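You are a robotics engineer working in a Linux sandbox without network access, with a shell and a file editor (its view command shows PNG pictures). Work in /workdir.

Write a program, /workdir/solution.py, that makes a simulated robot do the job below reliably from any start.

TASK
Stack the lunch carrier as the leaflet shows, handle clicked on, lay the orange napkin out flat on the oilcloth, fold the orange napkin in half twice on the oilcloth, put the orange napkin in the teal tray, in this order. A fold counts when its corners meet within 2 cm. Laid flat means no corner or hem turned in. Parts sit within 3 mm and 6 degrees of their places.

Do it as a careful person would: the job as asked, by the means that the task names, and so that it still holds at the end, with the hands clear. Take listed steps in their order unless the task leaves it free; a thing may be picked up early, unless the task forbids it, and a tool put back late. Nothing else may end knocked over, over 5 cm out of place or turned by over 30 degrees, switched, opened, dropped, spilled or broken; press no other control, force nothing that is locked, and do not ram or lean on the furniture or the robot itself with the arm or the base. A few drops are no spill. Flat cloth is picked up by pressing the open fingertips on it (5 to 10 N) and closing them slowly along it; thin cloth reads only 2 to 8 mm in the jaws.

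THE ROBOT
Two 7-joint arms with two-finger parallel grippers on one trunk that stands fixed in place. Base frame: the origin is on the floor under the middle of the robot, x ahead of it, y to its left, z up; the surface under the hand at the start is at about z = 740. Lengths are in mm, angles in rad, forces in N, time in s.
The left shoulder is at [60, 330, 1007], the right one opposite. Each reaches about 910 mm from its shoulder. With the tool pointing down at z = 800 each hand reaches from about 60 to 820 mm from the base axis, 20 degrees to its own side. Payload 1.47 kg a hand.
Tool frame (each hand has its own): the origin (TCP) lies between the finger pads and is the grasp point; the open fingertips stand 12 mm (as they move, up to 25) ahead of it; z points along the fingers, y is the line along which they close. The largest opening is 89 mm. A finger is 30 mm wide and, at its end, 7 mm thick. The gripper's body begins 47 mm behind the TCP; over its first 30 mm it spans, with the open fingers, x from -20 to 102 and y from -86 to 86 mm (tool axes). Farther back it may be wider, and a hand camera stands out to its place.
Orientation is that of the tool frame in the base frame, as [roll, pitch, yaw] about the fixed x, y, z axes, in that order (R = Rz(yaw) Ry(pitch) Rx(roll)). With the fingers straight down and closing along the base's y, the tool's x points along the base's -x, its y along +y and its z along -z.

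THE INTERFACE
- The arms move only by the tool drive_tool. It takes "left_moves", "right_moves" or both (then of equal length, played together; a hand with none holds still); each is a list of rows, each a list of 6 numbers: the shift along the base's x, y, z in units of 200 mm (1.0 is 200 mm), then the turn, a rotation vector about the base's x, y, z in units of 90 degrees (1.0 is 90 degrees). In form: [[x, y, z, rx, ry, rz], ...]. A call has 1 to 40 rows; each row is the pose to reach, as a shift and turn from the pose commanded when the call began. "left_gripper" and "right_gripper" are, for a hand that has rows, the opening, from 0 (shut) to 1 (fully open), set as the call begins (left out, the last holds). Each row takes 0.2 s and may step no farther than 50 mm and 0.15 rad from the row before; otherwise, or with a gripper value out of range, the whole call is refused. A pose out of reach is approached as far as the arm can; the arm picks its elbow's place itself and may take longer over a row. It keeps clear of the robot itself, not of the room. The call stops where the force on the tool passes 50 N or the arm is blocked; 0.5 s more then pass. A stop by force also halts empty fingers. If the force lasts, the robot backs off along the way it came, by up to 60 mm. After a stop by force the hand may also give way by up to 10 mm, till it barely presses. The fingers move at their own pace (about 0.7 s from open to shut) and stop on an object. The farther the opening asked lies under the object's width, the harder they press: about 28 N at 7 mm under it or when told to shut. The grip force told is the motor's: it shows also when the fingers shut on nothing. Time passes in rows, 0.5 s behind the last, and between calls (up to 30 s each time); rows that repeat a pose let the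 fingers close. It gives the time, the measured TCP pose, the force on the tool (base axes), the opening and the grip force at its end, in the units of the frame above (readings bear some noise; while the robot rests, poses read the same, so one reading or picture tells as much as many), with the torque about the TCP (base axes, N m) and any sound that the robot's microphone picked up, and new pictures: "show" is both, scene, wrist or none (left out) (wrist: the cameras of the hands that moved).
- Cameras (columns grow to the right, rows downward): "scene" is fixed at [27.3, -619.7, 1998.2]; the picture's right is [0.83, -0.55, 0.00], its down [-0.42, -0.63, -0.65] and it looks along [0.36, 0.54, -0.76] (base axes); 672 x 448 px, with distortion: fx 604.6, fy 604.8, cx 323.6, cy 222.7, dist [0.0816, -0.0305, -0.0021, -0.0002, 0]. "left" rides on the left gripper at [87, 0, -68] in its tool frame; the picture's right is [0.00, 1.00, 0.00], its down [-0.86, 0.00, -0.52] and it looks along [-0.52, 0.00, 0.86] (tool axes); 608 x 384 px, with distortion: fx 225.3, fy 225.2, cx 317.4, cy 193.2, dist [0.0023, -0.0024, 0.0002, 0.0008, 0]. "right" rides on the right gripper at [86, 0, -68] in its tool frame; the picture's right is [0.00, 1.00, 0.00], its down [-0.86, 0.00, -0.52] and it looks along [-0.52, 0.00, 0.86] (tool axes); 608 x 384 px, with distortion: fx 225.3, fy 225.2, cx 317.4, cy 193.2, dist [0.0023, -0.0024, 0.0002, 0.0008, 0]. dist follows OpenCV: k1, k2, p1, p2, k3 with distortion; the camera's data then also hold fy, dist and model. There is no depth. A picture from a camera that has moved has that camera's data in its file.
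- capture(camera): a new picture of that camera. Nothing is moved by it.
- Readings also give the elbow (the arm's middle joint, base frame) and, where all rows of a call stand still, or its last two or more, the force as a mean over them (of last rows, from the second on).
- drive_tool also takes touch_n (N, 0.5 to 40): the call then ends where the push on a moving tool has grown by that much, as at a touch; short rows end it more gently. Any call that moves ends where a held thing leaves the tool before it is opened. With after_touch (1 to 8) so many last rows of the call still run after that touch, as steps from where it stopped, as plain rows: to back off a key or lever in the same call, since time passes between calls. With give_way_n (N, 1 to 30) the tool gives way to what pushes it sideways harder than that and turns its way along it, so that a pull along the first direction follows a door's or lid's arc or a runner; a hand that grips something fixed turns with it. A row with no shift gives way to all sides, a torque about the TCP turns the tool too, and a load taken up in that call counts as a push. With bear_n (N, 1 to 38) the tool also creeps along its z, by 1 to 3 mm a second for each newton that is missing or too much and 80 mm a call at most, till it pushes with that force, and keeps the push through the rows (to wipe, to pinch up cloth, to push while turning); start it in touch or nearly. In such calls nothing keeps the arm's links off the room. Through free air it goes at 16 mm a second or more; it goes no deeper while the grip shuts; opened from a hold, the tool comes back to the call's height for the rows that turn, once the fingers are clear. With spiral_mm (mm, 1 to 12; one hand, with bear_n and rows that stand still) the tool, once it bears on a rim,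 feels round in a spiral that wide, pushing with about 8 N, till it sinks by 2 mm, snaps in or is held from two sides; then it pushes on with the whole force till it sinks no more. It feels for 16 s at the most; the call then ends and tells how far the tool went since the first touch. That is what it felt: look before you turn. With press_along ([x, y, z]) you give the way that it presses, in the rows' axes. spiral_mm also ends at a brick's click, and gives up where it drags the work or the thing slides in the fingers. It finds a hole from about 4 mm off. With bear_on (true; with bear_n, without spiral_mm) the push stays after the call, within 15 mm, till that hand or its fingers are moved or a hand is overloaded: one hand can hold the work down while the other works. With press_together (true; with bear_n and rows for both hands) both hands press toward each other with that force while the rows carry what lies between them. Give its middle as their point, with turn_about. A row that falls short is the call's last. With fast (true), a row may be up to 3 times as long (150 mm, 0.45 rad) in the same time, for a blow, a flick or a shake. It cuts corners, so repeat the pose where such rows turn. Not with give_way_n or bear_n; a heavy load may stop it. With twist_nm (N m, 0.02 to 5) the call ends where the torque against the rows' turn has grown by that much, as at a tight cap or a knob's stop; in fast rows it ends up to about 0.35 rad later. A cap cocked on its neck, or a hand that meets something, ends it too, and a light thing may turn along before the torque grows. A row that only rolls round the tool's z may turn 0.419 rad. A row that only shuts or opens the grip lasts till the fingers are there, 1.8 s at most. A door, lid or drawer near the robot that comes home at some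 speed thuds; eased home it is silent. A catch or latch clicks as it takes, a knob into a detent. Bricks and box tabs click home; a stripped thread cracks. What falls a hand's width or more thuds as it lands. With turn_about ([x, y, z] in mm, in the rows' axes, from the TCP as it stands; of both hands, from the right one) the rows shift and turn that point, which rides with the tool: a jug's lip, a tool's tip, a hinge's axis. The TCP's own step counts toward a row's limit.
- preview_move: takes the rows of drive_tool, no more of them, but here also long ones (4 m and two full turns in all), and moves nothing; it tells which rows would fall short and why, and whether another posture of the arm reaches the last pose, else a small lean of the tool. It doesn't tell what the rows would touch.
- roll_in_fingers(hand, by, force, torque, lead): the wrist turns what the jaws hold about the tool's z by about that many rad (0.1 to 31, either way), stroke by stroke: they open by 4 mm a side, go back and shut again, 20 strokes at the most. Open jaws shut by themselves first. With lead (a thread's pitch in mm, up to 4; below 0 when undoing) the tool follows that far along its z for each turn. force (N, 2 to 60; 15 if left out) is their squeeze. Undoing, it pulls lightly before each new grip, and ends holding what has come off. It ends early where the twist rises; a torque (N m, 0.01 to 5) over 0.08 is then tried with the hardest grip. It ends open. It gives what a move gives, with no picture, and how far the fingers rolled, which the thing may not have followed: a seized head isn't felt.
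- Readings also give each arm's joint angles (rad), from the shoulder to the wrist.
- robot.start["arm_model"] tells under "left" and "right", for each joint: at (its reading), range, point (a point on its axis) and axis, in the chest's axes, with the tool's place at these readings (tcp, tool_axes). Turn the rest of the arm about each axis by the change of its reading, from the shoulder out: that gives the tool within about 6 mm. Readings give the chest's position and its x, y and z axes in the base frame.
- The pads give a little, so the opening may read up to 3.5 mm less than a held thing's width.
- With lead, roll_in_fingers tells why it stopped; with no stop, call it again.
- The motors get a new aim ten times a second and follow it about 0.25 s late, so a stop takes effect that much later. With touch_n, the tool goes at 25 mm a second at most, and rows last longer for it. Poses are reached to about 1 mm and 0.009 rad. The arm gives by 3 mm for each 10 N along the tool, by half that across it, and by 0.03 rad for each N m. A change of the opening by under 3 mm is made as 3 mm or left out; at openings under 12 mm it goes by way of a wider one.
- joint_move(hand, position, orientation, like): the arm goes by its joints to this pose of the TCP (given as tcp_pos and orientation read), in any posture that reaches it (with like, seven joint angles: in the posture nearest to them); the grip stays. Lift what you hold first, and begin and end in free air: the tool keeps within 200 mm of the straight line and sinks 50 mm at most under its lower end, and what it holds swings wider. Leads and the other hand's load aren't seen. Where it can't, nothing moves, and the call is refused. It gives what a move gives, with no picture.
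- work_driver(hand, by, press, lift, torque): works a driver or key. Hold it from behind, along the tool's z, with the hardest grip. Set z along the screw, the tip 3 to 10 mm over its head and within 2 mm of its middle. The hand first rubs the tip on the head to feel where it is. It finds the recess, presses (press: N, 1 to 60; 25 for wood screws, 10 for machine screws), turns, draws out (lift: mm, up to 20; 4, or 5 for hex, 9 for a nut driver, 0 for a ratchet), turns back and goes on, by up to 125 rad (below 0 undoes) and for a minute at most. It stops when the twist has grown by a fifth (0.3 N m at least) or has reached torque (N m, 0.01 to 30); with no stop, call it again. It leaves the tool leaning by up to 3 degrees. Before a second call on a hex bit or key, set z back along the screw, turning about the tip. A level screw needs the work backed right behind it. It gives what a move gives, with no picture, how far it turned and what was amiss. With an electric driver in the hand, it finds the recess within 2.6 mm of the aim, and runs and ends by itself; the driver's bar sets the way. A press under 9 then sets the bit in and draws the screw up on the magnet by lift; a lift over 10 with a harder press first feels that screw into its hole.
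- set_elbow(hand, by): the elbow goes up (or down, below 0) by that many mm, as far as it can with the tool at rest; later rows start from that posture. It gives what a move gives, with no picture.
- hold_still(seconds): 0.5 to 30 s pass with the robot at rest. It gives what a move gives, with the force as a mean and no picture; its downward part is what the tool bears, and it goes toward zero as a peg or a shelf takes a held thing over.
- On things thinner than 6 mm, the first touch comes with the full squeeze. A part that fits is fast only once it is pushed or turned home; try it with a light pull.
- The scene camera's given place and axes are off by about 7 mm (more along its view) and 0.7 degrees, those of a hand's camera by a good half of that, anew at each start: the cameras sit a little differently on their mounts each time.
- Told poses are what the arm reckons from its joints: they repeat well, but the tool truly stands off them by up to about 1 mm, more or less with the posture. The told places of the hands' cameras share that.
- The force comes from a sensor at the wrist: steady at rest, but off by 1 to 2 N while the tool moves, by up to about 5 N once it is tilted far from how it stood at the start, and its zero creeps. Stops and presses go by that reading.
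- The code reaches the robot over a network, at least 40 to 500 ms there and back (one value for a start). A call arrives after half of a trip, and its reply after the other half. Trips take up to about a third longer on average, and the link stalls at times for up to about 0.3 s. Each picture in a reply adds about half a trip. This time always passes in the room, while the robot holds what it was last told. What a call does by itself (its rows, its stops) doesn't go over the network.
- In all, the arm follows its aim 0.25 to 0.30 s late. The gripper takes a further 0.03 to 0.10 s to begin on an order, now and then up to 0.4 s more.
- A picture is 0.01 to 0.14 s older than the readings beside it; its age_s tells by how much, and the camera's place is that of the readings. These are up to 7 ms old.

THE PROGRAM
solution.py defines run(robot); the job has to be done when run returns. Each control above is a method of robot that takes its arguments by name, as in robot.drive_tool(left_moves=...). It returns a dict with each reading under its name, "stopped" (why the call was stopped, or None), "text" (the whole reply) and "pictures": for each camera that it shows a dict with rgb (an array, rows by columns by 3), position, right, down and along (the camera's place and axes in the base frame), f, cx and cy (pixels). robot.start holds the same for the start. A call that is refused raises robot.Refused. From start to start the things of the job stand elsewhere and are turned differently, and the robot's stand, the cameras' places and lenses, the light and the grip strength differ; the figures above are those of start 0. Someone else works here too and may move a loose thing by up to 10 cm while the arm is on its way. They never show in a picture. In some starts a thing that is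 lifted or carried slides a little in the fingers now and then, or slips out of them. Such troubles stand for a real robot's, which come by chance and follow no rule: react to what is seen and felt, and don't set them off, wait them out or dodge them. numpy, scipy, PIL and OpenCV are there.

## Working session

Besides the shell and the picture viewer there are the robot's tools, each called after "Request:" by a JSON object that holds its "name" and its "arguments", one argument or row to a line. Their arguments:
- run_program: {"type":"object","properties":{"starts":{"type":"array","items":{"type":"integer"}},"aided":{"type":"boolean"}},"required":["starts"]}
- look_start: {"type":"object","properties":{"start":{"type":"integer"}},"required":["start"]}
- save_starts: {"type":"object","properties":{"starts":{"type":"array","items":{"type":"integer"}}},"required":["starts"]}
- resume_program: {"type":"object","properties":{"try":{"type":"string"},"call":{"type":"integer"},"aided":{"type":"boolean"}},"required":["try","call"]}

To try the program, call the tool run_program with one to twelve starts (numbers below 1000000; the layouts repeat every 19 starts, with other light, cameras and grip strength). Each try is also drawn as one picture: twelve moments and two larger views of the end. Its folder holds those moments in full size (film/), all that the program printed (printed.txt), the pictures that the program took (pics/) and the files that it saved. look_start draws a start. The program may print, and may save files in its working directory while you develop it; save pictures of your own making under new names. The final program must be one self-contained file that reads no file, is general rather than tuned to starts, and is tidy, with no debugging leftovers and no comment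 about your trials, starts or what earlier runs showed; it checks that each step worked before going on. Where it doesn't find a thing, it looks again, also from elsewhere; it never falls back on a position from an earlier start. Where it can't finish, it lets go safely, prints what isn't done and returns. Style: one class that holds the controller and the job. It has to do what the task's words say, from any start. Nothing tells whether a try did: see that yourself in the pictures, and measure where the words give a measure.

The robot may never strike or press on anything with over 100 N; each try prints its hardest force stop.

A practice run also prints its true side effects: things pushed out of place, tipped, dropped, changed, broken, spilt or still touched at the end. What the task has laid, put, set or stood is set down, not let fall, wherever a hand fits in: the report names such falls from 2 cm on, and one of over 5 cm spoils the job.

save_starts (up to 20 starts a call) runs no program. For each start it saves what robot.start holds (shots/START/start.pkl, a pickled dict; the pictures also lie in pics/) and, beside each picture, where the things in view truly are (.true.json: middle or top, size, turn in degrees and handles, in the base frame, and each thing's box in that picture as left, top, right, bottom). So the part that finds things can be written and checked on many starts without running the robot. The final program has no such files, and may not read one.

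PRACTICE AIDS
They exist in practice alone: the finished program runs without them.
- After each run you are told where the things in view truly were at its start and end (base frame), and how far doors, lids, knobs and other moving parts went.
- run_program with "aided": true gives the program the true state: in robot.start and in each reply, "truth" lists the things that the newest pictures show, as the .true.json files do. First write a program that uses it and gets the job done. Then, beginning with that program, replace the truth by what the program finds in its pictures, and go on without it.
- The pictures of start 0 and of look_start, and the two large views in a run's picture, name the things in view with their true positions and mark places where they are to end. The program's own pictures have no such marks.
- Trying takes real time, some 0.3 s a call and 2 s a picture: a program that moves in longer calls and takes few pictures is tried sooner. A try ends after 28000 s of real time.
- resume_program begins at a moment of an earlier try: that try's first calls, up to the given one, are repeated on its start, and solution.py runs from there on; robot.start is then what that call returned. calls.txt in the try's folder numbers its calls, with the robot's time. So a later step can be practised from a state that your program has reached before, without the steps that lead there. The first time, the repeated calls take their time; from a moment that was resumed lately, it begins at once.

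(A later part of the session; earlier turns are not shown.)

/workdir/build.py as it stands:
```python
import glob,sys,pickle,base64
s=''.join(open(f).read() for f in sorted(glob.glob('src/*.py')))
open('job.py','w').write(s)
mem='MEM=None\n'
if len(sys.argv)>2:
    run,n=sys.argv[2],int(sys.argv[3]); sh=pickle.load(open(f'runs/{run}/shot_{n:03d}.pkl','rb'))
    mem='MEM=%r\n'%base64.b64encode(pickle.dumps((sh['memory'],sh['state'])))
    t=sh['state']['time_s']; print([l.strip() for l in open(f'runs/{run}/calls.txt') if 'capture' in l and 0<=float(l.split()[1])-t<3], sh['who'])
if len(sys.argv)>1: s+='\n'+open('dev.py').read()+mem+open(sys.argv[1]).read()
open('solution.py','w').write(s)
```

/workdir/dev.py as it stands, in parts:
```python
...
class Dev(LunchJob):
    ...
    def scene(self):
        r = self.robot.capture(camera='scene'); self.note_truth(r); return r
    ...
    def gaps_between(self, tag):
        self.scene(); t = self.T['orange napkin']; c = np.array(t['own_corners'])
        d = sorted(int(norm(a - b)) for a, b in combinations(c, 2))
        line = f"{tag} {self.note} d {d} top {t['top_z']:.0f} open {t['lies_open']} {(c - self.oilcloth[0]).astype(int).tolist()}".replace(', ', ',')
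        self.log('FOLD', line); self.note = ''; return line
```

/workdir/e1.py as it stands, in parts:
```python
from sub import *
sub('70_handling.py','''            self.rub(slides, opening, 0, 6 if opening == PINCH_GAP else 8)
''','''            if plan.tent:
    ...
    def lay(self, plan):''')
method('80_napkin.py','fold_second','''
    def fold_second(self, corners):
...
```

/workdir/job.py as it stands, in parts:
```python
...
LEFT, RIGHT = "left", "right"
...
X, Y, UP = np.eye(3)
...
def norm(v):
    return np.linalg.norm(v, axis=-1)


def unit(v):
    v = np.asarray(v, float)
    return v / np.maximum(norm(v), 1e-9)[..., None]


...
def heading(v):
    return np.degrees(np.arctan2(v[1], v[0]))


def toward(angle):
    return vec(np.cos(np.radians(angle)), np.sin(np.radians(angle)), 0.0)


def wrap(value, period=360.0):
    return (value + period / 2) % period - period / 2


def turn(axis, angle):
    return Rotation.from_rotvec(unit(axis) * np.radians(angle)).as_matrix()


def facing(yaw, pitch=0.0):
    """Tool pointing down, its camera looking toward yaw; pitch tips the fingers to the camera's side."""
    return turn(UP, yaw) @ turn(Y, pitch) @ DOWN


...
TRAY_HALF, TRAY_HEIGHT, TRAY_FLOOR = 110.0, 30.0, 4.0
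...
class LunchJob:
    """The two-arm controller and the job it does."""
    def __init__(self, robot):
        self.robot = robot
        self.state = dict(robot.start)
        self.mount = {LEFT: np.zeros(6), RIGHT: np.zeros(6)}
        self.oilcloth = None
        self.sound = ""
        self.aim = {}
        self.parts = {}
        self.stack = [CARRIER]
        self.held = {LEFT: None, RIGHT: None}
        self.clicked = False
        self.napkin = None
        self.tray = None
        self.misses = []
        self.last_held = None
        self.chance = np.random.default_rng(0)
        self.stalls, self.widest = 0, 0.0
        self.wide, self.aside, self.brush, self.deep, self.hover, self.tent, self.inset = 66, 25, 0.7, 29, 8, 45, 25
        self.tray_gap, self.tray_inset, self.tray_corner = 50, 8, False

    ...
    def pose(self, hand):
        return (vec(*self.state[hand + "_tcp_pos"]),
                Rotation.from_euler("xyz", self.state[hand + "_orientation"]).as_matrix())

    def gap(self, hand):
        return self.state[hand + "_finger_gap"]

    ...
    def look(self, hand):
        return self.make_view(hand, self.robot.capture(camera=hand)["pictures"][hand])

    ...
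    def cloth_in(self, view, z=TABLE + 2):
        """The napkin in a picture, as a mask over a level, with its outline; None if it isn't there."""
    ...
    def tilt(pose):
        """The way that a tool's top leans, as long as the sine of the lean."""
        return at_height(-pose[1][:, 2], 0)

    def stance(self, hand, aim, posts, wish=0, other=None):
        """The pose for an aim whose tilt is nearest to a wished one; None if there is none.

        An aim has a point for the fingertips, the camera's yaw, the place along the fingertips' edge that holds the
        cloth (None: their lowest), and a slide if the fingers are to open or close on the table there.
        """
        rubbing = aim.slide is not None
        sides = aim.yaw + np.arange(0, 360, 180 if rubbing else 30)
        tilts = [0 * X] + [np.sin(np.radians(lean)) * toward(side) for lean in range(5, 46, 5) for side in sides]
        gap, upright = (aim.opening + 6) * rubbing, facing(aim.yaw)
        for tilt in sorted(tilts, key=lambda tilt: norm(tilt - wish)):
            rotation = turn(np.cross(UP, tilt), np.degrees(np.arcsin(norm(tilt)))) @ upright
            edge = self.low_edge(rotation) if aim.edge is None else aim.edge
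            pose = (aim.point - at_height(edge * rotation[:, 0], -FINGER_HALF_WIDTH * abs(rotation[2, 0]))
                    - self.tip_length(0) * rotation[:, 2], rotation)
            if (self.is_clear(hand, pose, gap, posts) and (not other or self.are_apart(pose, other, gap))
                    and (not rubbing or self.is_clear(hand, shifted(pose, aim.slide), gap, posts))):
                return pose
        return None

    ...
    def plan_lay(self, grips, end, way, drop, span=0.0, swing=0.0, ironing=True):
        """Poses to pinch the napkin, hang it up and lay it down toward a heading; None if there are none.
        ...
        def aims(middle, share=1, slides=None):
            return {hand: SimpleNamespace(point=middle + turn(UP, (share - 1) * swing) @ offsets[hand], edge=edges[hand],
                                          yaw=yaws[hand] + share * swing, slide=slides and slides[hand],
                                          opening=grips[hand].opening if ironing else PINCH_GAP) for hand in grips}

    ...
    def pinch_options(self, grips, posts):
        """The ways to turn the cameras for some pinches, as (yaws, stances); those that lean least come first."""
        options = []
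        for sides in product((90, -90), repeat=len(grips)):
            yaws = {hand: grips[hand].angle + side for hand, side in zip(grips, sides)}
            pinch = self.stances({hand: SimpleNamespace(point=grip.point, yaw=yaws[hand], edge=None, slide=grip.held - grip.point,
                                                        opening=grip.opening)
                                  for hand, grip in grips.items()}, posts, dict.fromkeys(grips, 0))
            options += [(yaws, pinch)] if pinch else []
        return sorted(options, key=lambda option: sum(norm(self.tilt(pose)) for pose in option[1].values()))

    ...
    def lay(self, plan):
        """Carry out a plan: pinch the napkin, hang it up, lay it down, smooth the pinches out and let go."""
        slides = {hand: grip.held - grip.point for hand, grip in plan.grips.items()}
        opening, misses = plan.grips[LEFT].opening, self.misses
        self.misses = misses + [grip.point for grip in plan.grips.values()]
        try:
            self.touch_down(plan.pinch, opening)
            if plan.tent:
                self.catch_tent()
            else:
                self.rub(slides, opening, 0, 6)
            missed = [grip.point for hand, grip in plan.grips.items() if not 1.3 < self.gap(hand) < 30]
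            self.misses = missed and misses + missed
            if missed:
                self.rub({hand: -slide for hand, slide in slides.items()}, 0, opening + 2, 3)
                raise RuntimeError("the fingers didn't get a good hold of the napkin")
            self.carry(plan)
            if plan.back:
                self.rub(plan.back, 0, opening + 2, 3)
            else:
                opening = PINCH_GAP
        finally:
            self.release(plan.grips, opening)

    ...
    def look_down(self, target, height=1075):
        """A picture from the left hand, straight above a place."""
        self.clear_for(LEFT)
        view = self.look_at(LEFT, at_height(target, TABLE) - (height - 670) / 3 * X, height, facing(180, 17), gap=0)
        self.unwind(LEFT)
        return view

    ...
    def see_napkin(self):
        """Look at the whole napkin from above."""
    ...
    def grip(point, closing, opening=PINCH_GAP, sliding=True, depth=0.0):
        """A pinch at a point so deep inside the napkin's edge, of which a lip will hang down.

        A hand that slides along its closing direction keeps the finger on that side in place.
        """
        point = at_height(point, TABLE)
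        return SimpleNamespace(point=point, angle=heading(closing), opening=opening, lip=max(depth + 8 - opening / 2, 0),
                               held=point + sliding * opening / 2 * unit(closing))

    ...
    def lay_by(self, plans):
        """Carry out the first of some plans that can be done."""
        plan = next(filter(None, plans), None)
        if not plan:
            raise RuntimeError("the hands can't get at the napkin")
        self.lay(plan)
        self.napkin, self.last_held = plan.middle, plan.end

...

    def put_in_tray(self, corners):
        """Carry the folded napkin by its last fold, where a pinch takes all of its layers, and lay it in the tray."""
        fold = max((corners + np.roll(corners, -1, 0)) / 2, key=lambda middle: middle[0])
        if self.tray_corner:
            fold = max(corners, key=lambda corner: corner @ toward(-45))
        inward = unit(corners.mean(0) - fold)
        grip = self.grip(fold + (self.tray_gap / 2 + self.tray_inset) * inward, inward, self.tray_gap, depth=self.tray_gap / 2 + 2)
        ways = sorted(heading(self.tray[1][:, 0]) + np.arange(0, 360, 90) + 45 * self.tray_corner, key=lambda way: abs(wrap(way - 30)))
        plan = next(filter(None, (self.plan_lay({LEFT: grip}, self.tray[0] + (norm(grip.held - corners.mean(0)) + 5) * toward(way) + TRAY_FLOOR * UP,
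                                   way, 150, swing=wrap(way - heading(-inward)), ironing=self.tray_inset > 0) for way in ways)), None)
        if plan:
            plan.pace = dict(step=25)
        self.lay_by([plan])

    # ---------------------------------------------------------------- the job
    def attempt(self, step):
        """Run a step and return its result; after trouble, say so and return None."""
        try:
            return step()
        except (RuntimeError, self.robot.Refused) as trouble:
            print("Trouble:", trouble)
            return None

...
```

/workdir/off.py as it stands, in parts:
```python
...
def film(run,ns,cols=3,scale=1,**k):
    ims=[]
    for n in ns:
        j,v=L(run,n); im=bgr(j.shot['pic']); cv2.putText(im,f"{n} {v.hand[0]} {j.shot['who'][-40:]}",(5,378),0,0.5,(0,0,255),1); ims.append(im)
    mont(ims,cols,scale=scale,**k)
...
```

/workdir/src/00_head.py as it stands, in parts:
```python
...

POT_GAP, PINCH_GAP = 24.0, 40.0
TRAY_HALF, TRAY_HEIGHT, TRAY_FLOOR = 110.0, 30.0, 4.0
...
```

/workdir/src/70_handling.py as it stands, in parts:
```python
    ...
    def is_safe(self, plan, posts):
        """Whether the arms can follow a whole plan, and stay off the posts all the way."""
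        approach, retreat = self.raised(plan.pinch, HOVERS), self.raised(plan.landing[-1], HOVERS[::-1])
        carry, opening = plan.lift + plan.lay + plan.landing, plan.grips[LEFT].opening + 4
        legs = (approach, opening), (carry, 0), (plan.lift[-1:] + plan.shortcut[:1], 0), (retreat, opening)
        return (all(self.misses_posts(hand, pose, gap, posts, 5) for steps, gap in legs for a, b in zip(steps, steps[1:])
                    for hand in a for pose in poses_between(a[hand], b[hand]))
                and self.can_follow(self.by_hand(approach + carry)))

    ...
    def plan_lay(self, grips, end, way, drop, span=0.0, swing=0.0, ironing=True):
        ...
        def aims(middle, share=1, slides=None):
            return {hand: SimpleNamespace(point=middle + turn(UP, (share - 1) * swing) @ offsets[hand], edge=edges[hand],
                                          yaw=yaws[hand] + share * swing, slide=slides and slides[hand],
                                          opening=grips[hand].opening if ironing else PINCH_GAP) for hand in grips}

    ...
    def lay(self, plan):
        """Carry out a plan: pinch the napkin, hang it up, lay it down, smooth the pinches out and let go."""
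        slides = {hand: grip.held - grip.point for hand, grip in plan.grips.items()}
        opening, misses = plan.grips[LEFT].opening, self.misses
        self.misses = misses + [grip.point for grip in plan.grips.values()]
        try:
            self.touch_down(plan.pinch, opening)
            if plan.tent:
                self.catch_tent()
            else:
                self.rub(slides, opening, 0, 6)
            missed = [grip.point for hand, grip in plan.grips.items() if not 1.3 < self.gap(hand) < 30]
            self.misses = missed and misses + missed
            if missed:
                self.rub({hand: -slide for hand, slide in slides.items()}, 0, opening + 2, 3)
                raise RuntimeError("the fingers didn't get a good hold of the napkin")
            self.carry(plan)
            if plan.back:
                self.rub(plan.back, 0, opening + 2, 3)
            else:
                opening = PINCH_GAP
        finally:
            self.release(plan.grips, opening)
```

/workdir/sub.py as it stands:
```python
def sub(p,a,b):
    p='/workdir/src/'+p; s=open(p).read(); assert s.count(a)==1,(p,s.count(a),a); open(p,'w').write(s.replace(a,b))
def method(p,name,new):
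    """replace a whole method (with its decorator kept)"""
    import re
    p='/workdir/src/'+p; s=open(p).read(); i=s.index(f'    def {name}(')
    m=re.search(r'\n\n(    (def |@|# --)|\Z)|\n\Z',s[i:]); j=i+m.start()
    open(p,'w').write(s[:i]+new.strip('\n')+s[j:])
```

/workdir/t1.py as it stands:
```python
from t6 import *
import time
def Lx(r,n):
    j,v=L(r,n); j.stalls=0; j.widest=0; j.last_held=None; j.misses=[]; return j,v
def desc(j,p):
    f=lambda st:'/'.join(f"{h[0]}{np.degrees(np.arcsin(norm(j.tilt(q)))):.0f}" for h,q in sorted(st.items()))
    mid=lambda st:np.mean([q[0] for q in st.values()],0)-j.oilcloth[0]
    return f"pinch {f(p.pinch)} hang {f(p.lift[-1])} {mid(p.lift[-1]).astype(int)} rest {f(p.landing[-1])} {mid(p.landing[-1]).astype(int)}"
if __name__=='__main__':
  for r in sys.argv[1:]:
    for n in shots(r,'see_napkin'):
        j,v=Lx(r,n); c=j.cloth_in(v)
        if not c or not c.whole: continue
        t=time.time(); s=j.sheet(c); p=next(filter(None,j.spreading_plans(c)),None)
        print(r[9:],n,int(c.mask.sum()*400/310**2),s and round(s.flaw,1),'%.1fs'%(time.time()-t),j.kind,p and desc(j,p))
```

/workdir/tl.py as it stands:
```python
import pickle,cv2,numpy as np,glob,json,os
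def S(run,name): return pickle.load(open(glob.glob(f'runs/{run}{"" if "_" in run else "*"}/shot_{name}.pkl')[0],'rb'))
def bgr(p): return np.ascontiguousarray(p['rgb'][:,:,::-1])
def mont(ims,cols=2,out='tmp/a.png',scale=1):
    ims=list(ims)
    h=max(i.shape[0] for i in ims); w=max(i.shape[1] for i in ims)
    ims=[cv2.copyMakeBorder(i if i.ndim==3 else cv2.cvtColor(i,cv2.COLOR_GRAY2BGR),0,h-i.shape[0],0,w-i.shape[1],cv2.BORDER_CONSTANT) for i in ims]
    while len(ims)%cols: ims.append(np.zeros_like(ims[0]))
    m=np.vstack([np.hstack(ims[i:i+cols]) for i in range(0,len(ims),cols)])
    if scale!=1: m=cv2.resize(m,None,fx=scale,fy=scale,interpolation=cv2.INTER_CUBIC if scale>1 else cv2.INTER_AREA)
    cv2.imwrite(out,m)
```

View /workdir/tmp/a.png

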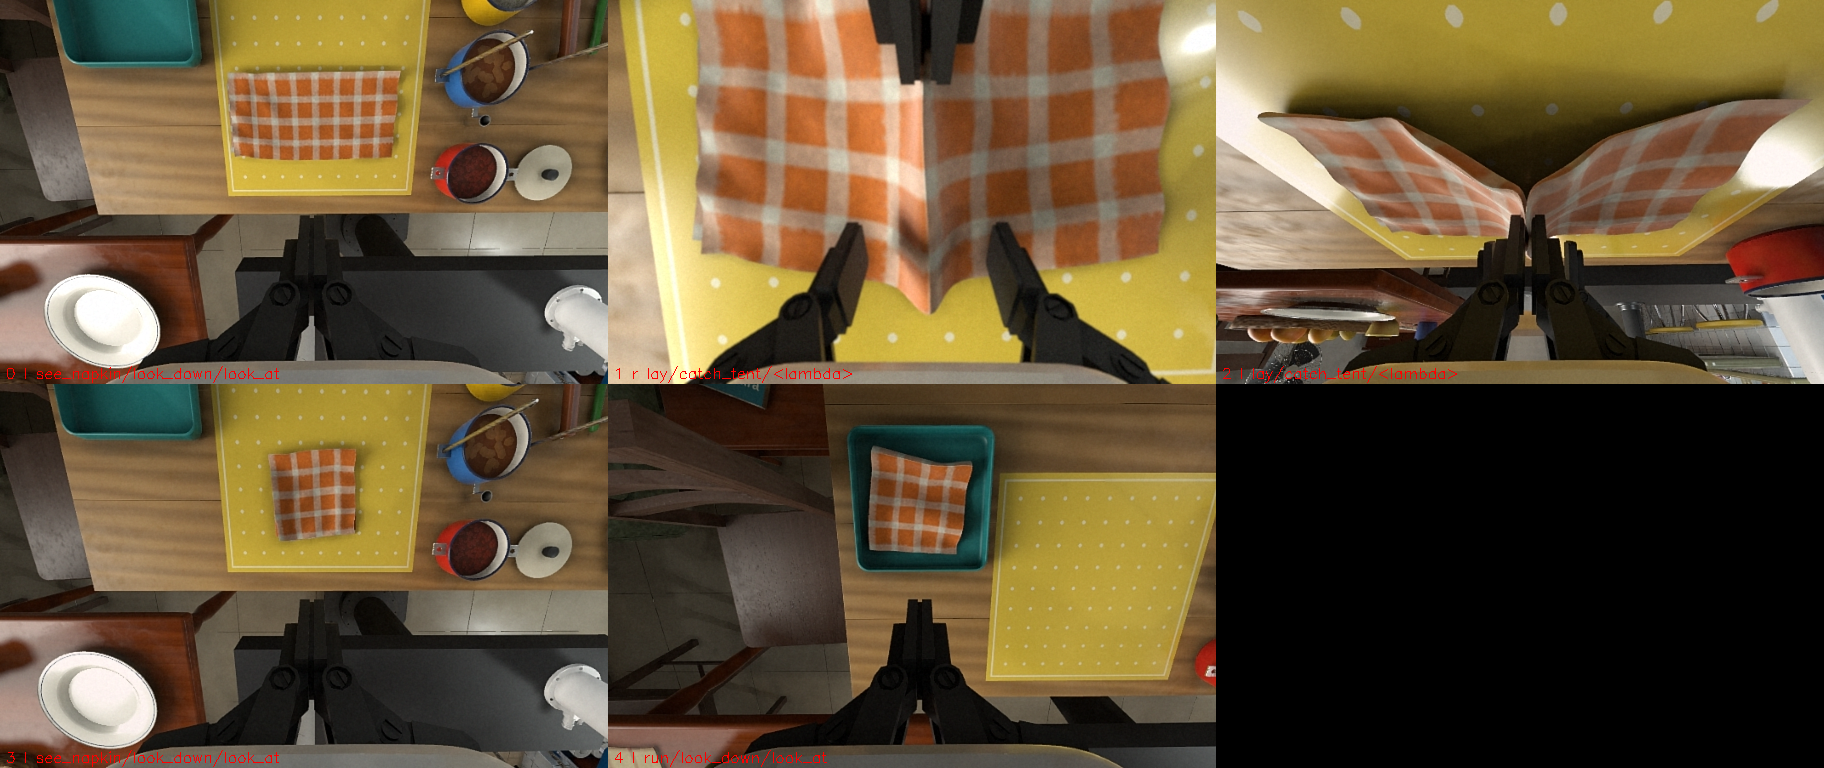

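```bash
cd /workdir; cat > tmp/e.py <<'E'
from sub import *
sub('80_napkin.py','''        return SimpleNamespace(point=point, angle=heading(closing), opening=opening, lip=max(depth + 8 - opening / 2, 0),
''','''        return SimpleNamespace(point=point, angle=heading(closing), opening=opening, lip=max(depth + 8 - opening / 2, 0), lean=0,
''')
sub('70_handling.py','''        gap, upright = (aim.opening + 6) * rubbing, facing(aim.yaw)
''','''        gap, upright = (aim.opening + 6) * rubbing, aim.roll @ facing(aim.yaw)
''')
sub('70_handling.py','''slide=slides and slides[hand],
''','''slide=slides and slides[hand], roll=np.eye(3),
''')
sub('70_handling.py','''                                                        opening=grip.opening)
''','''                                                        opening=grip.opening, roll=turn(toward(grip.angle - 90), grip.lean))
''')
sub('70_handling.py','''        slides = {hand: grip.held - grip.point for hand, grip in plan.grips.items()}
''','''        slides = {hand: grip.held - grip.point - grip.opening / 2 * np.sin(np.radians(grip.lean)) * UP
                  for hand, grip in plan.grips.items()}
''')
method('80_napkin.py','put_in_tray','''
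    def put_in_tray(self, corners):
        """Scoop the folded napkin up by its last fold, where the fingers take all of its layers, and lay it in the tray."""
        fold = max((corners + np.roll(corners, -1, 0)) / 2, key=lambda middle: middle[0])
        inward = unit(corners.mean(0) - fold)
        grip = self.grip(fold + (self.tray_inset - self.tray_gap / 2) * inward, inward, self.tray_gap, depth=self.tray_gap / 2 + 2)
        grip.lean = self.tray_lean
        ways = sorted(heading(self.tray[1][:, 0]) + np.arange(0, 360, 90), key=lambda way: abs(wrap(way - 30)))
        plan = next(filter(None, (self.plan_lay({LEFT: grip}, self.tray[0] + (norm(grip.held - corners.mean(0)) + 5) * toward(way) + TRAY_FLOOR * UP,
                                   way, 150, swing=wrap(way - heading(-inward)), ironing=False) for way in ways)), None)
        if plan:
            plan.pace = dict(step=25)
        self.lay_by([plan])
''')
sub('00_head.py',"self.tray_gap, self.tray_inset, self.tray_corner = 50, 8, False","self.tray_gap, self.tray_inset, self.tray_lean = 40, 22, 20")
E
python tmp/e.py
cat > x_tr.py <<'E'
def run(robot):
    j=Dev(robot)
    for k,v in {**vars(LunchJob(robot)),**vars(j),**VAR}.items(): setattr(j,k,v)
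    fs=j.follow_steps; rb=j.rub
    def corners(tag):
        j.scene(); c=np.array(j.T['orange napkin']['own_corners']); print(tag,(c-c.mean(0)).round().astype(int).tolist(),(c.mean(0)-j.pose(LEFT)[0]).round(),j.gap(LEFT))
    def follow(steps,**o):
        r=fs(steps,**o)
        if o.get('rest')==6 or o.get('step')==12: corners('hang' if o.get('rest')==6 else 'down'); j.look(LEFT)
        return r
    def rub(*a): j.look(LEFT); rb(*a); j.look(LEFT); corners('grip')
    j.follow_steps=follow; j.rub=rub
    c=j.see_napkin()
    j.attempt(lambda:j.put_in_tray(j.corners(c))); print(j.gaps_between('tray')); j.look_down(j.tray[0],1050)
VAR=dict(tray_gap=40,tray_inset=22,tray_lean=20)
E
python build.py x_tr.py 044_start6 3; grep -n "capture" runs/044_start6/calls.txt | tail -8; python -c "
from job import *
r=turn(toward(180-90),20)@facing(90); print(r.round(2), LunchJob.tilt((0,r)))"
```

```text
['252 427.1 s capture'] see_napkin/look_down/look_at
235:235 392.7 s capture
236:236 392.9 s capture
243:243 410.2 s capture
246:246 414.5 s capture
252:252 427.1 s capture
263:263 449.4 s capture
266:266 453.2 s capture
269:269 457.7 s capture
[[-0.   -0.94 -0.34]
 [-1.    0.    0.  ]
 [ 0.    0.34 -0.94]] [ 3.42020143e-01 -2.09426937e-17  0.00000000e+00]
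```

Request:
{"name": "resume_program", "arguments": {
  "try": "044_start6",
  "call": 252,
  "aided": true
}}

```text
start 6: the program ran to its end; ended at 432 s after 5 calls; force stops 0; side effects: none; picture: runs/045_start6/film.png
truly, at the start (base frame, mm): lunch carrier middle [548.0, -13.0, 835.0], turned -88.0 degrees; red lunch pot middle [391.0, -13.0, 767.0], turned -91.0 degrees; yellow lunch pot middle [700.0, -21.0, 767.0], turned -85.0 degrees; carrier lid middle [385.0, -178.0, 754.0], turned -93.0 degrees; lunch spoon middle [677.0, -214.0, 746.0], turned 94.0 degrees; carrier handle middle [663.0, -146.0, 755.0], turned 8.0 degrees; orange napkin middle [472.0, 577.0, 762.0], its own corners [[507.0, 579.0, 741.0], [477.0, 460.0, 741.0], [522.0, 566.0, 766.0], [403.0, 708.0, 754.0]], 20% lying open; oilcloth top [540.0, 270.0, 740.0], turned -90.0 degrees; lunch tray top [690.0, 590.0, 744.0], turned -90.0 degrees; red stave middle [568.0, -317.0, 814.0], turned -90.0 degrees; blue stave middle [614.0, -317.0, 814.0], turned -90.0 degrees
truly, at the end (base frame, mm): lunch carrier middle [548.0, -13.0, 835.0], turned -88.0 degrees; red lunch pot middle [391.0, -13.0, 767.0], turned -91.0 degrees; yellow lunch pot middle [700.0, -21.0, 767.0], turned -85.0 degrees; carrier lid middle [385.0, -178.0, 754.0], turned -93.0 degrees; lunch spoon middle [677.0, -214.0, 746.0], turned 94.0 degrees; carrier handle middle [663.0, -146.0, 755.0], turned 8.0 degrees; orange napkin middle [486.0, 282.0, 744.0], its own corners [[419.0, 206.0, 742.0], [419.0, 203.0, 745.0], [426.0, 201.0, 741.0], [420.0, 210.0, 741.0]], 25% lying open; oilcloth top [540.0, 270.0, 740.0], turned -90.0 degrees; lunch tray top [690.0, 590.0, 744.0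], turned -90.0 degrees; white stave middle [568.0, -473.0, 814.0], turned -90.0 degrees; blue stave middle [568.0, -395.0, 814.0], turned -90.0 degrees; tension hoop middle [444.0, -383.0, 748.0], turned -60.0 degrees; white stave middle [614.0, -395.0, 814.0], turned -90.0 degrees; red stave middle [568.0, -317.0, 814.0], turned -90.0 degrees; teal tray middle [690.0, 590.0, 755.0], turned -90.0 degrees; blue stave middle [614.0, -317.0, 814.0], turned -90.0 degrees
tray  !the hands can't get at the napkin d [4,4,8,8,8,10] top 760 open 0.25 [[-120,-63,2],[-120,-66,5],[-113,-68,1],[-119,-59,1]]
```

```bash
cd /workdir; python - <<'E'
from off import *
film('045_start6',[1,2,3,4,5],cols=3)
E
W=170 ./lg 045_start6 | cut -c1-150 | head -24
```

```text
[428] look_at/travel l 3 [379.8 285. 1100.2] F [0.1 0.2 0.2] gap 0.0
[428] LOOK 000 left see_napkin/look_down/look_at
[428] TROUBLE the hands can't get at the napkin
[428] FOLD tray !the hands can't get at the napkin d [4,4,8,8,8,10] top 760 open 0.25 [[-120,-63,2],[-120,-66,5],[-113,-68,1],[-119,-59,1]]
[432] look_at/travel l 11 [602.4 588.1 1049.9] F [-0.1 0.3 0.1] gap 0.0
[432] LOOK 001 left run/look_down/look_atTraceback (most recent call last):
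  File "<stdin>", line 2, in <module>
  File "/workdir/off.py", line 38, in film
    j,v=L(run,n); im=bgr(j.shot['pic']); cv2.putText(im,f"{n} {v.hand[0]} {j.shot['who'][-40:]}",(5,378),0,0.5,(0,0,255),1); ims.append(im)
        ~^^^^^^^
  File "/workdir/off.py", line 33, in L
    s=pickle.load(open(glob.glob(f'runs/{run}{"" if "_" in run else "*"}/shot_{n:03d}.pkl')[0],'rb')); j=J(); vars(j).update(s['memory']); j.state.update(s['state']); j.shot=s
                       ~~~~~~~~~~~~~~~~~~~~~~~~~~~~~~~~~~~~~~~~~~~~~~~~~~~~~~~~~~~~~~~~~~~~^^^
IndexError: list index out of range
```

View /workdir/tmp/a.png

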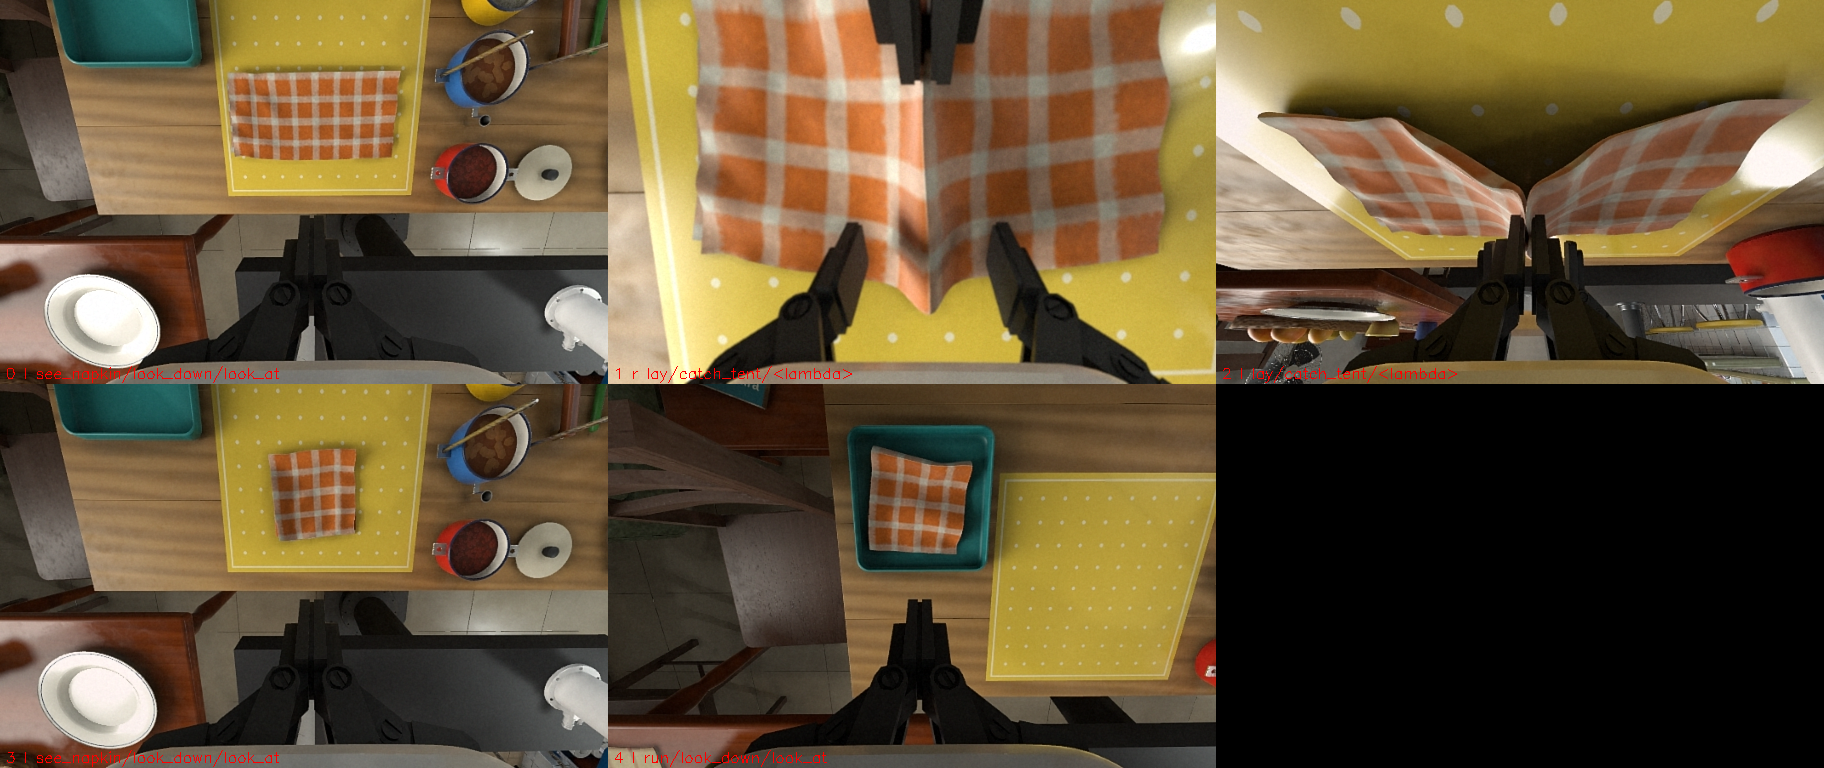

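```bash
cd /workdir; cat > t11.py <<'E'
from t1 import *
def fix(j,**k):
    for a,v in {**vars(J()),**vars(j),**k}.items(): setattr(j,a,v)
    j.can_follow=lambda *a:True
    j.lay=lambda p:print(desc(j,p))
    return j
E
cat > tmp/q.py <<'E'
from t11 import *
j,v=L('045_start6',0); c=j.cloth_in(v); fix(j,tray_gap=40,tray_inset=22,tray_lean=20)
print(j.corners(c),j.tray)
st=j.stance
def stance(hand,aim,*a):
    r=st(hand,aim,*a); print(aim.point,aim.yaw,aim.slide,r and j.tilt(r)); return r
j.stance=stance
sf=j.is_safe; j.is_safe=lambda *a:print('SAFE',sf(*a))
try: j.put_in_tray(j.corners(c))
except Exception as e: print(e)
E
PYTHONPATH=. python tmp/q.py 2>&1 | head -50
```

```text
Traceback (most recent call last):
  File "/workdir/tmp/q.py", line 1, in <module>
    from t11 import *
  File "/workdir/t11.py", line 1, in <module>
    from t1 import *
  File "/workdir/t1.py", line 1, in <module>
    from t6 import *
  File "/workdir/t6.py", line 1, in <module>
    from fk import *
  File "/workdir/fk.py", line 1, in <module>
    from off import *
  File "/workdir/off.py", line 1, in <module>
    from tl import *
  File "/workdir/tl.py", line 1, in <module>
    import pickle,cv2,numpy as np,glob,json,os
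ModuleNotFoundError: No module named 'cv2'
```

```bash
cd /workdir; python tmp/q.py 2>&1 | head -50
```

```text
[[402.41 356.43 740.  ]
 [419.48 202.81 740.  ]
 [572.12 209.15 740.  ]
 [557.25 363.4  740.  ]] (array([690., 588., 740.]), array([[1., 0., 0.],
       [0., 1., 0.],
       [0., 0., 1.]]))
[562.69 286.19 740.  ] -87.52156184564919 [-19.98  -0.86   0.  ] [0.34 0.01 0.  ]
[562.69 286.19 740.  ] -267.5215618456492 [-19.98  -0.86   0.  ] [0.34 0.01 0.  ]
[749.94 588.   749.  ] -89.99999999999997 [0. 0. 0.] None
[749.94 588.   749.  ] -270.0 [0. 0. 0.] None
[562.69 286.19 740.  ] -87.52156184564919 [-19.98  -0.86   0.  ] [0.34 0.01 0.  ]
[562.69 286.19 740.  ] -267.5215618456492 [-19.98  -0.86   0.  ] [0.34 0.01 0.  ]
[690.   647.94 749.  ] 2.842170943040401e-14 [0. 0. 0.] None
[690.   647.94 749.  ] -180.0 [0. 0. 0.] None
[562.69 286.19 740.  ] -87.52156184564919 [-19.98  -0.86   0.  ] [0.34 0.01 0.  ]
[562.69 286.19 740.  ] -267.5215618456492 [-19.98  -0.86   0.  ] [0.34 0.01 0.  ]
[690.   528.06 749.  ] -179.99999999999997 [0. 0. 0.] None
[562.69 286.19 740.  ] -87.52156184564919 [-19.98  -0.86   0.  ] [0.34 0.01 0.  ]
[562.69 286.19 740.  ] -267.5215618456492 [-19.98  -0.86   0.  ] [0.34 0.01 0.  ]
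[630.06 588.   749.  ] -90.0 [0. 0. 0.] None
the hands can't get at the napkin
```

```bash
cd /workdir; python - <<'E'
from sub import *
sub('70_handling.py',"opening=grips[hand].opening if ironing else PINCH_GAP) for hand in grips}","opening=grips[hand].opening if ironing else SLACK_GAP) for hand in grips}")
sub('70_handling.py',"""        carry, opening = plan.lift + plan.lay + plan.landing, plan.grips[LEFT].opening + 4
        legs = (approach, opening), (carry, 0), (plan.lift[-1:] + plan.shortcut[:1], 0), (retreat, opening)""","""        carry, opening = plan.lift + plan.lay + plan.landing, plan.grips[LEFT].opening
        legs = [(approach, opening), (carry, 0), (plan.lift[-1:] + plan.shortcut[:1], 0),
                (retreat, 4 + (opening if plan.back else SLACK_GAP))]""")
sub('70_handling.py',"""                opening = PINCH_GAP
        finally""","""                opening = SLACK_GAP
        finally""")
sub('00_head.py',"POT_GAP, PINCH_GAP = 24.0, 40.0","POT_GAP, PINCH_GAP, SLACK_GAP = 24.0, 40.0, 32.0")
sub('80_napkin.py',"self.tray[0] + (norm(grip.held - corners.mean(0)) + 5) * toward(way)","self.tray[0] + 54 * toward(way)")
E
python tmp/q.py 2>&1 | grep -v None | head -30; python build.py x_tr.py 044_start6 3
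```

```text
[[402.41 356.43 740.  ]
 [419.48 202.81 740.  ]
 [572.12 209.15 740.  ]
 [557.25 363.4  740.  ]] (array([690., 588., 740.]), array([[1., 0., 0.],
       [0., 1., 0.],
       [0., 0., 1.]]))
[562.69 286.19 740.  ] -87.52156184564919 [-19.98  -0.86   0.  ] [0.34 0.01 0.  ]
[562.69 286.19 740.  ] -267.5215618456492 [-19.98  -0.86   0.  ] [0.34 0.01 0.  ]
[744. 588. 749.] -89.99999999999997 [0. 0. 0.] [ 0.   -0.17  0.  ]
SAFE True
SAFE True
SAFE True
[744. 588. 749.] -270.0 [0. 0. 0.] [ 0.   -0.17  0.  ]
SAFE True
SAFE True
SAFE True
[562.69 286.19 740.  ] -87.52156184564919 [-19.98  -0.86   0.  ] [0.34 0.01 0.  ]
[562.69 286.19 740.  ] -267.5215618456492 [-19.98  -0.86   0.  ] [0.34 0.01 0.  ]
[690. 642. 749.] 2.842170943040401e-14 [0. 0. 0.] [-0. -0.  0.]
SAFE True
[690. 642. 749.] -180.0 [0. 0. 0.] [-0. -0.  0.]
SAFE True
SAFE True
SAFE True
[562.69 286.19 740.  ] -87.52156184564919 [-19.98  -0.86   0.  ] [0.34 0.01 0.  ]
[562.69 286.19 740.  ] -267.5215618456492 [-19.98  -0.86   0.  ] [0.34 0.01 0.  ]
[690. 534. 749.] -179.99999999999997 [0. 0. 0.] [0.17 0.   0.  ]
SAFE True
SAFE True
SAFE True
['252 427.1 s capture'] see_napkin/look_down/look_at
```

Request:
{"name": "resume_program", "arguments": {
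  "try": "044_start6",
  "call": 252,
  "aided": true
}}

```text
start 6: the program ran to its end; ended at 462 s after 26 calls; force stops 0; side effects: none; picture: runs/046_start6/film.png
truly, at the start (base frame, mm): lunch carrier middle [548.0, -13.0, 835.0], turned -88.0 degrees; red lunch pot middle [391.0, -13.0, 767.0], turned -91.0 degrees; yellow lunch pot middle [700.0, -21.0, 767.0], turned -85.0 degrees; carrier lid middle [385.0, -178.0, 754.0], turned -93.0 degrees; lunch spoon middle [677.0, -214.0, 746.0], turned 94.0 degrees; carrier handle middle [663.0, -146.0, 755.0], turned 8.0 degrees; orange napkin middle [472.0, 577.0, 762.0], its own corners [[507.0, 579.0, 741.0], [477.0, 460.0, 741.0], [522.0, 566.0, 766.0], [403.0, 708.0, 754.0]], 20% lying open; oilcloth top [540.0, 270.0, 740.0], turned -90.0 degrees; lunch tray top [690.0, 590.0, 744.0], turned -90.0 degrees; red stave middle [568.0, -317.0, 814.0], turned -90.0 degrees; blue stave middle [614.0, -317.0, 814.0], turned -90.0 degrees
truly, at the end (base frame, mm): lunch carrier middle [548.0, -13.0, 835.0], turned -88.0 degrees; red lunch pot middle [391.0, -13.0, 767.0], turned -91.0 degrees; yellow lunch pot middle [700.0, -21.0, 767.0], turned -85.0 degrees; carrier lid middle [385.0, -178.0, 754.0], turned -93.0 degrees; lunch spoon middle [677.0, -214.0, 746.0], turned 94.0 degrees; carrier handle middle [663.0, -146.0, 755.0], turned 8.0 degrees; orange napkin middle [691.0, 598.0, 749.0], its own corners [[606.0, 532.0, 745.0], [601.0, 531.0, 747.0], [639.0, 521.0, 745.0], [622.0, 535.0, 745.0]], 25% lying open; oilcloth top [540.0, 270.0, 740.0], turned -90.0 degrees; lunch tray top [690.0, 590.0, 744.0], turned -90.0 degrees; white stave middle [568.0, -473.0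, 814.0], turned -90.0 degrees; blue stave middle [568.0, -395.0, 814.0], turned -90.0 degrees; tension hoop middle [444.0, -383.0, 748.0], turned -60.0 degrees; white stave middle [614.0, -395.0, 814.0], turned -90.0 degrees; red stave middle [568.0, -317.0, 814.0], turned -90.0 degrees; teal tray middle [690.0, 590.0, 755.0], turned -90.0 degrees; blue stave middle [614.0, -317.0, 814.0], turned -90.0 degrees
grip [[-2, 2, 0], [-3, -2, 3], [5, -4, -1], [-1, 4, -1]] [-138.  -79.  -24.] 4.8
hang [[-4, 2, -3], [-11, -1, 2], [10, -3, 1], [6, 1, 1]] [   3.  -55. -173.] 4.4
down [[-10, 2, 0], [-16, 1, 2], [22, -9, 0], [4, 5, 0]] [-126.  -54.  -30.] 4.4
tray  l4.8/20 d [5,16,21,22,34,39] top 772 open 0.25 [[66,262,5],[61,261,7],[99,251,5],[82,265,5]]
```

```bash
cd /workdir; python - <<'E'
from off import *
film('046_start6',[1,2,3,4,5],cols=3)
E
W=170 ./lg 046_start6 | cut -c1-150 | head -24
```

```text
[428] look_at/travel l 3 [379.7 285. 1100.2] F [0.1 0.2 0.2] gap 0.0
[428] LOOK 000 left see_napkin/look_down/look_at
[435] follow/follow_steps l 27 [570.9 286.8 785.2] F [-0.2 0.4 -0.2] gap 39.9
[437] lay/touch_down l 4 [571.2 287.2 771.3] F [-0.5 0.1 0.9] gap 39.9 {'touch_n': 3} STOP the force on the tool changed by as much as was asked; the
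[437] LOOK 001 left lay_by/lay/rub
[438] rub/press l 2 [572.7 287.2 770.1] F [0.7 1.5 3.8] gap 39.9 {'bear_n': 6, 'press_along': [0, 0, -1]}
[439] rub/press l 2 [567.9 286.1 769.9] F [3.8 0.9 6.3] gap 26.5 {'bear_n': 6, 'press_along': [0, 0, -1]}
[440] rub/press l 2 [559.9 285.6 767.8] F [2.9 0.9 5.1] gap 13.7 {'bear_n': 6, 'press_along': [0, 0, -1]}
[442] rub/press l 2 [552.9 285.5 766. ] F [3. 0.5 5.7] gap 4.8 {'bear_n': 6, 'press_along': [0, 0, -1]}
[442] LOOK 002 left lay_by/lay/rub
[446] follow/follow_steps l 20 [542.2 586.3 951.7] F [-0.3 0.4 -0.4] gap 4.4
[446] LOOK 003 left lay/carry/follow
[450] follow/follow_steps l 13 [723.8 583.2 794.3] F [0. 0.4 0. ] gap 4.4
[452] follow/follow_steps l 6 [743.4 583.6 775.1] F [-0.4 0.4 0.6] gap 4.4
[452] LOOK 004 left lay/carry/follow
[453] follow/follow_steps l 2 [743.5 583.7 775.3] F [-0.2 0.3 0. ] gap 35.7
[456] follow/follow_steps l 10 [702. 568.3 1004.1] F [0. 0.3 -0.4] gap 35.7
[456] FOLD tray l4.8/20 d [5,16,21,22,34,39] top 772 open 0.25 [[66,262,5],[61,261,7],[99,251,5],[82,265,5]]
[460] look_at/travel l 17 [602.1 588. 1050. ] F [0. 0.5 0. ] gap 0.0
[460] LOOK 005 left run/look_down/look_at
[462] rearrange left [-1.3 0.3 0.9 1.6 -0.2 1. -0.4] [-0.5 0.2 -0. 1.6 0.2 1. -0.6]
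```

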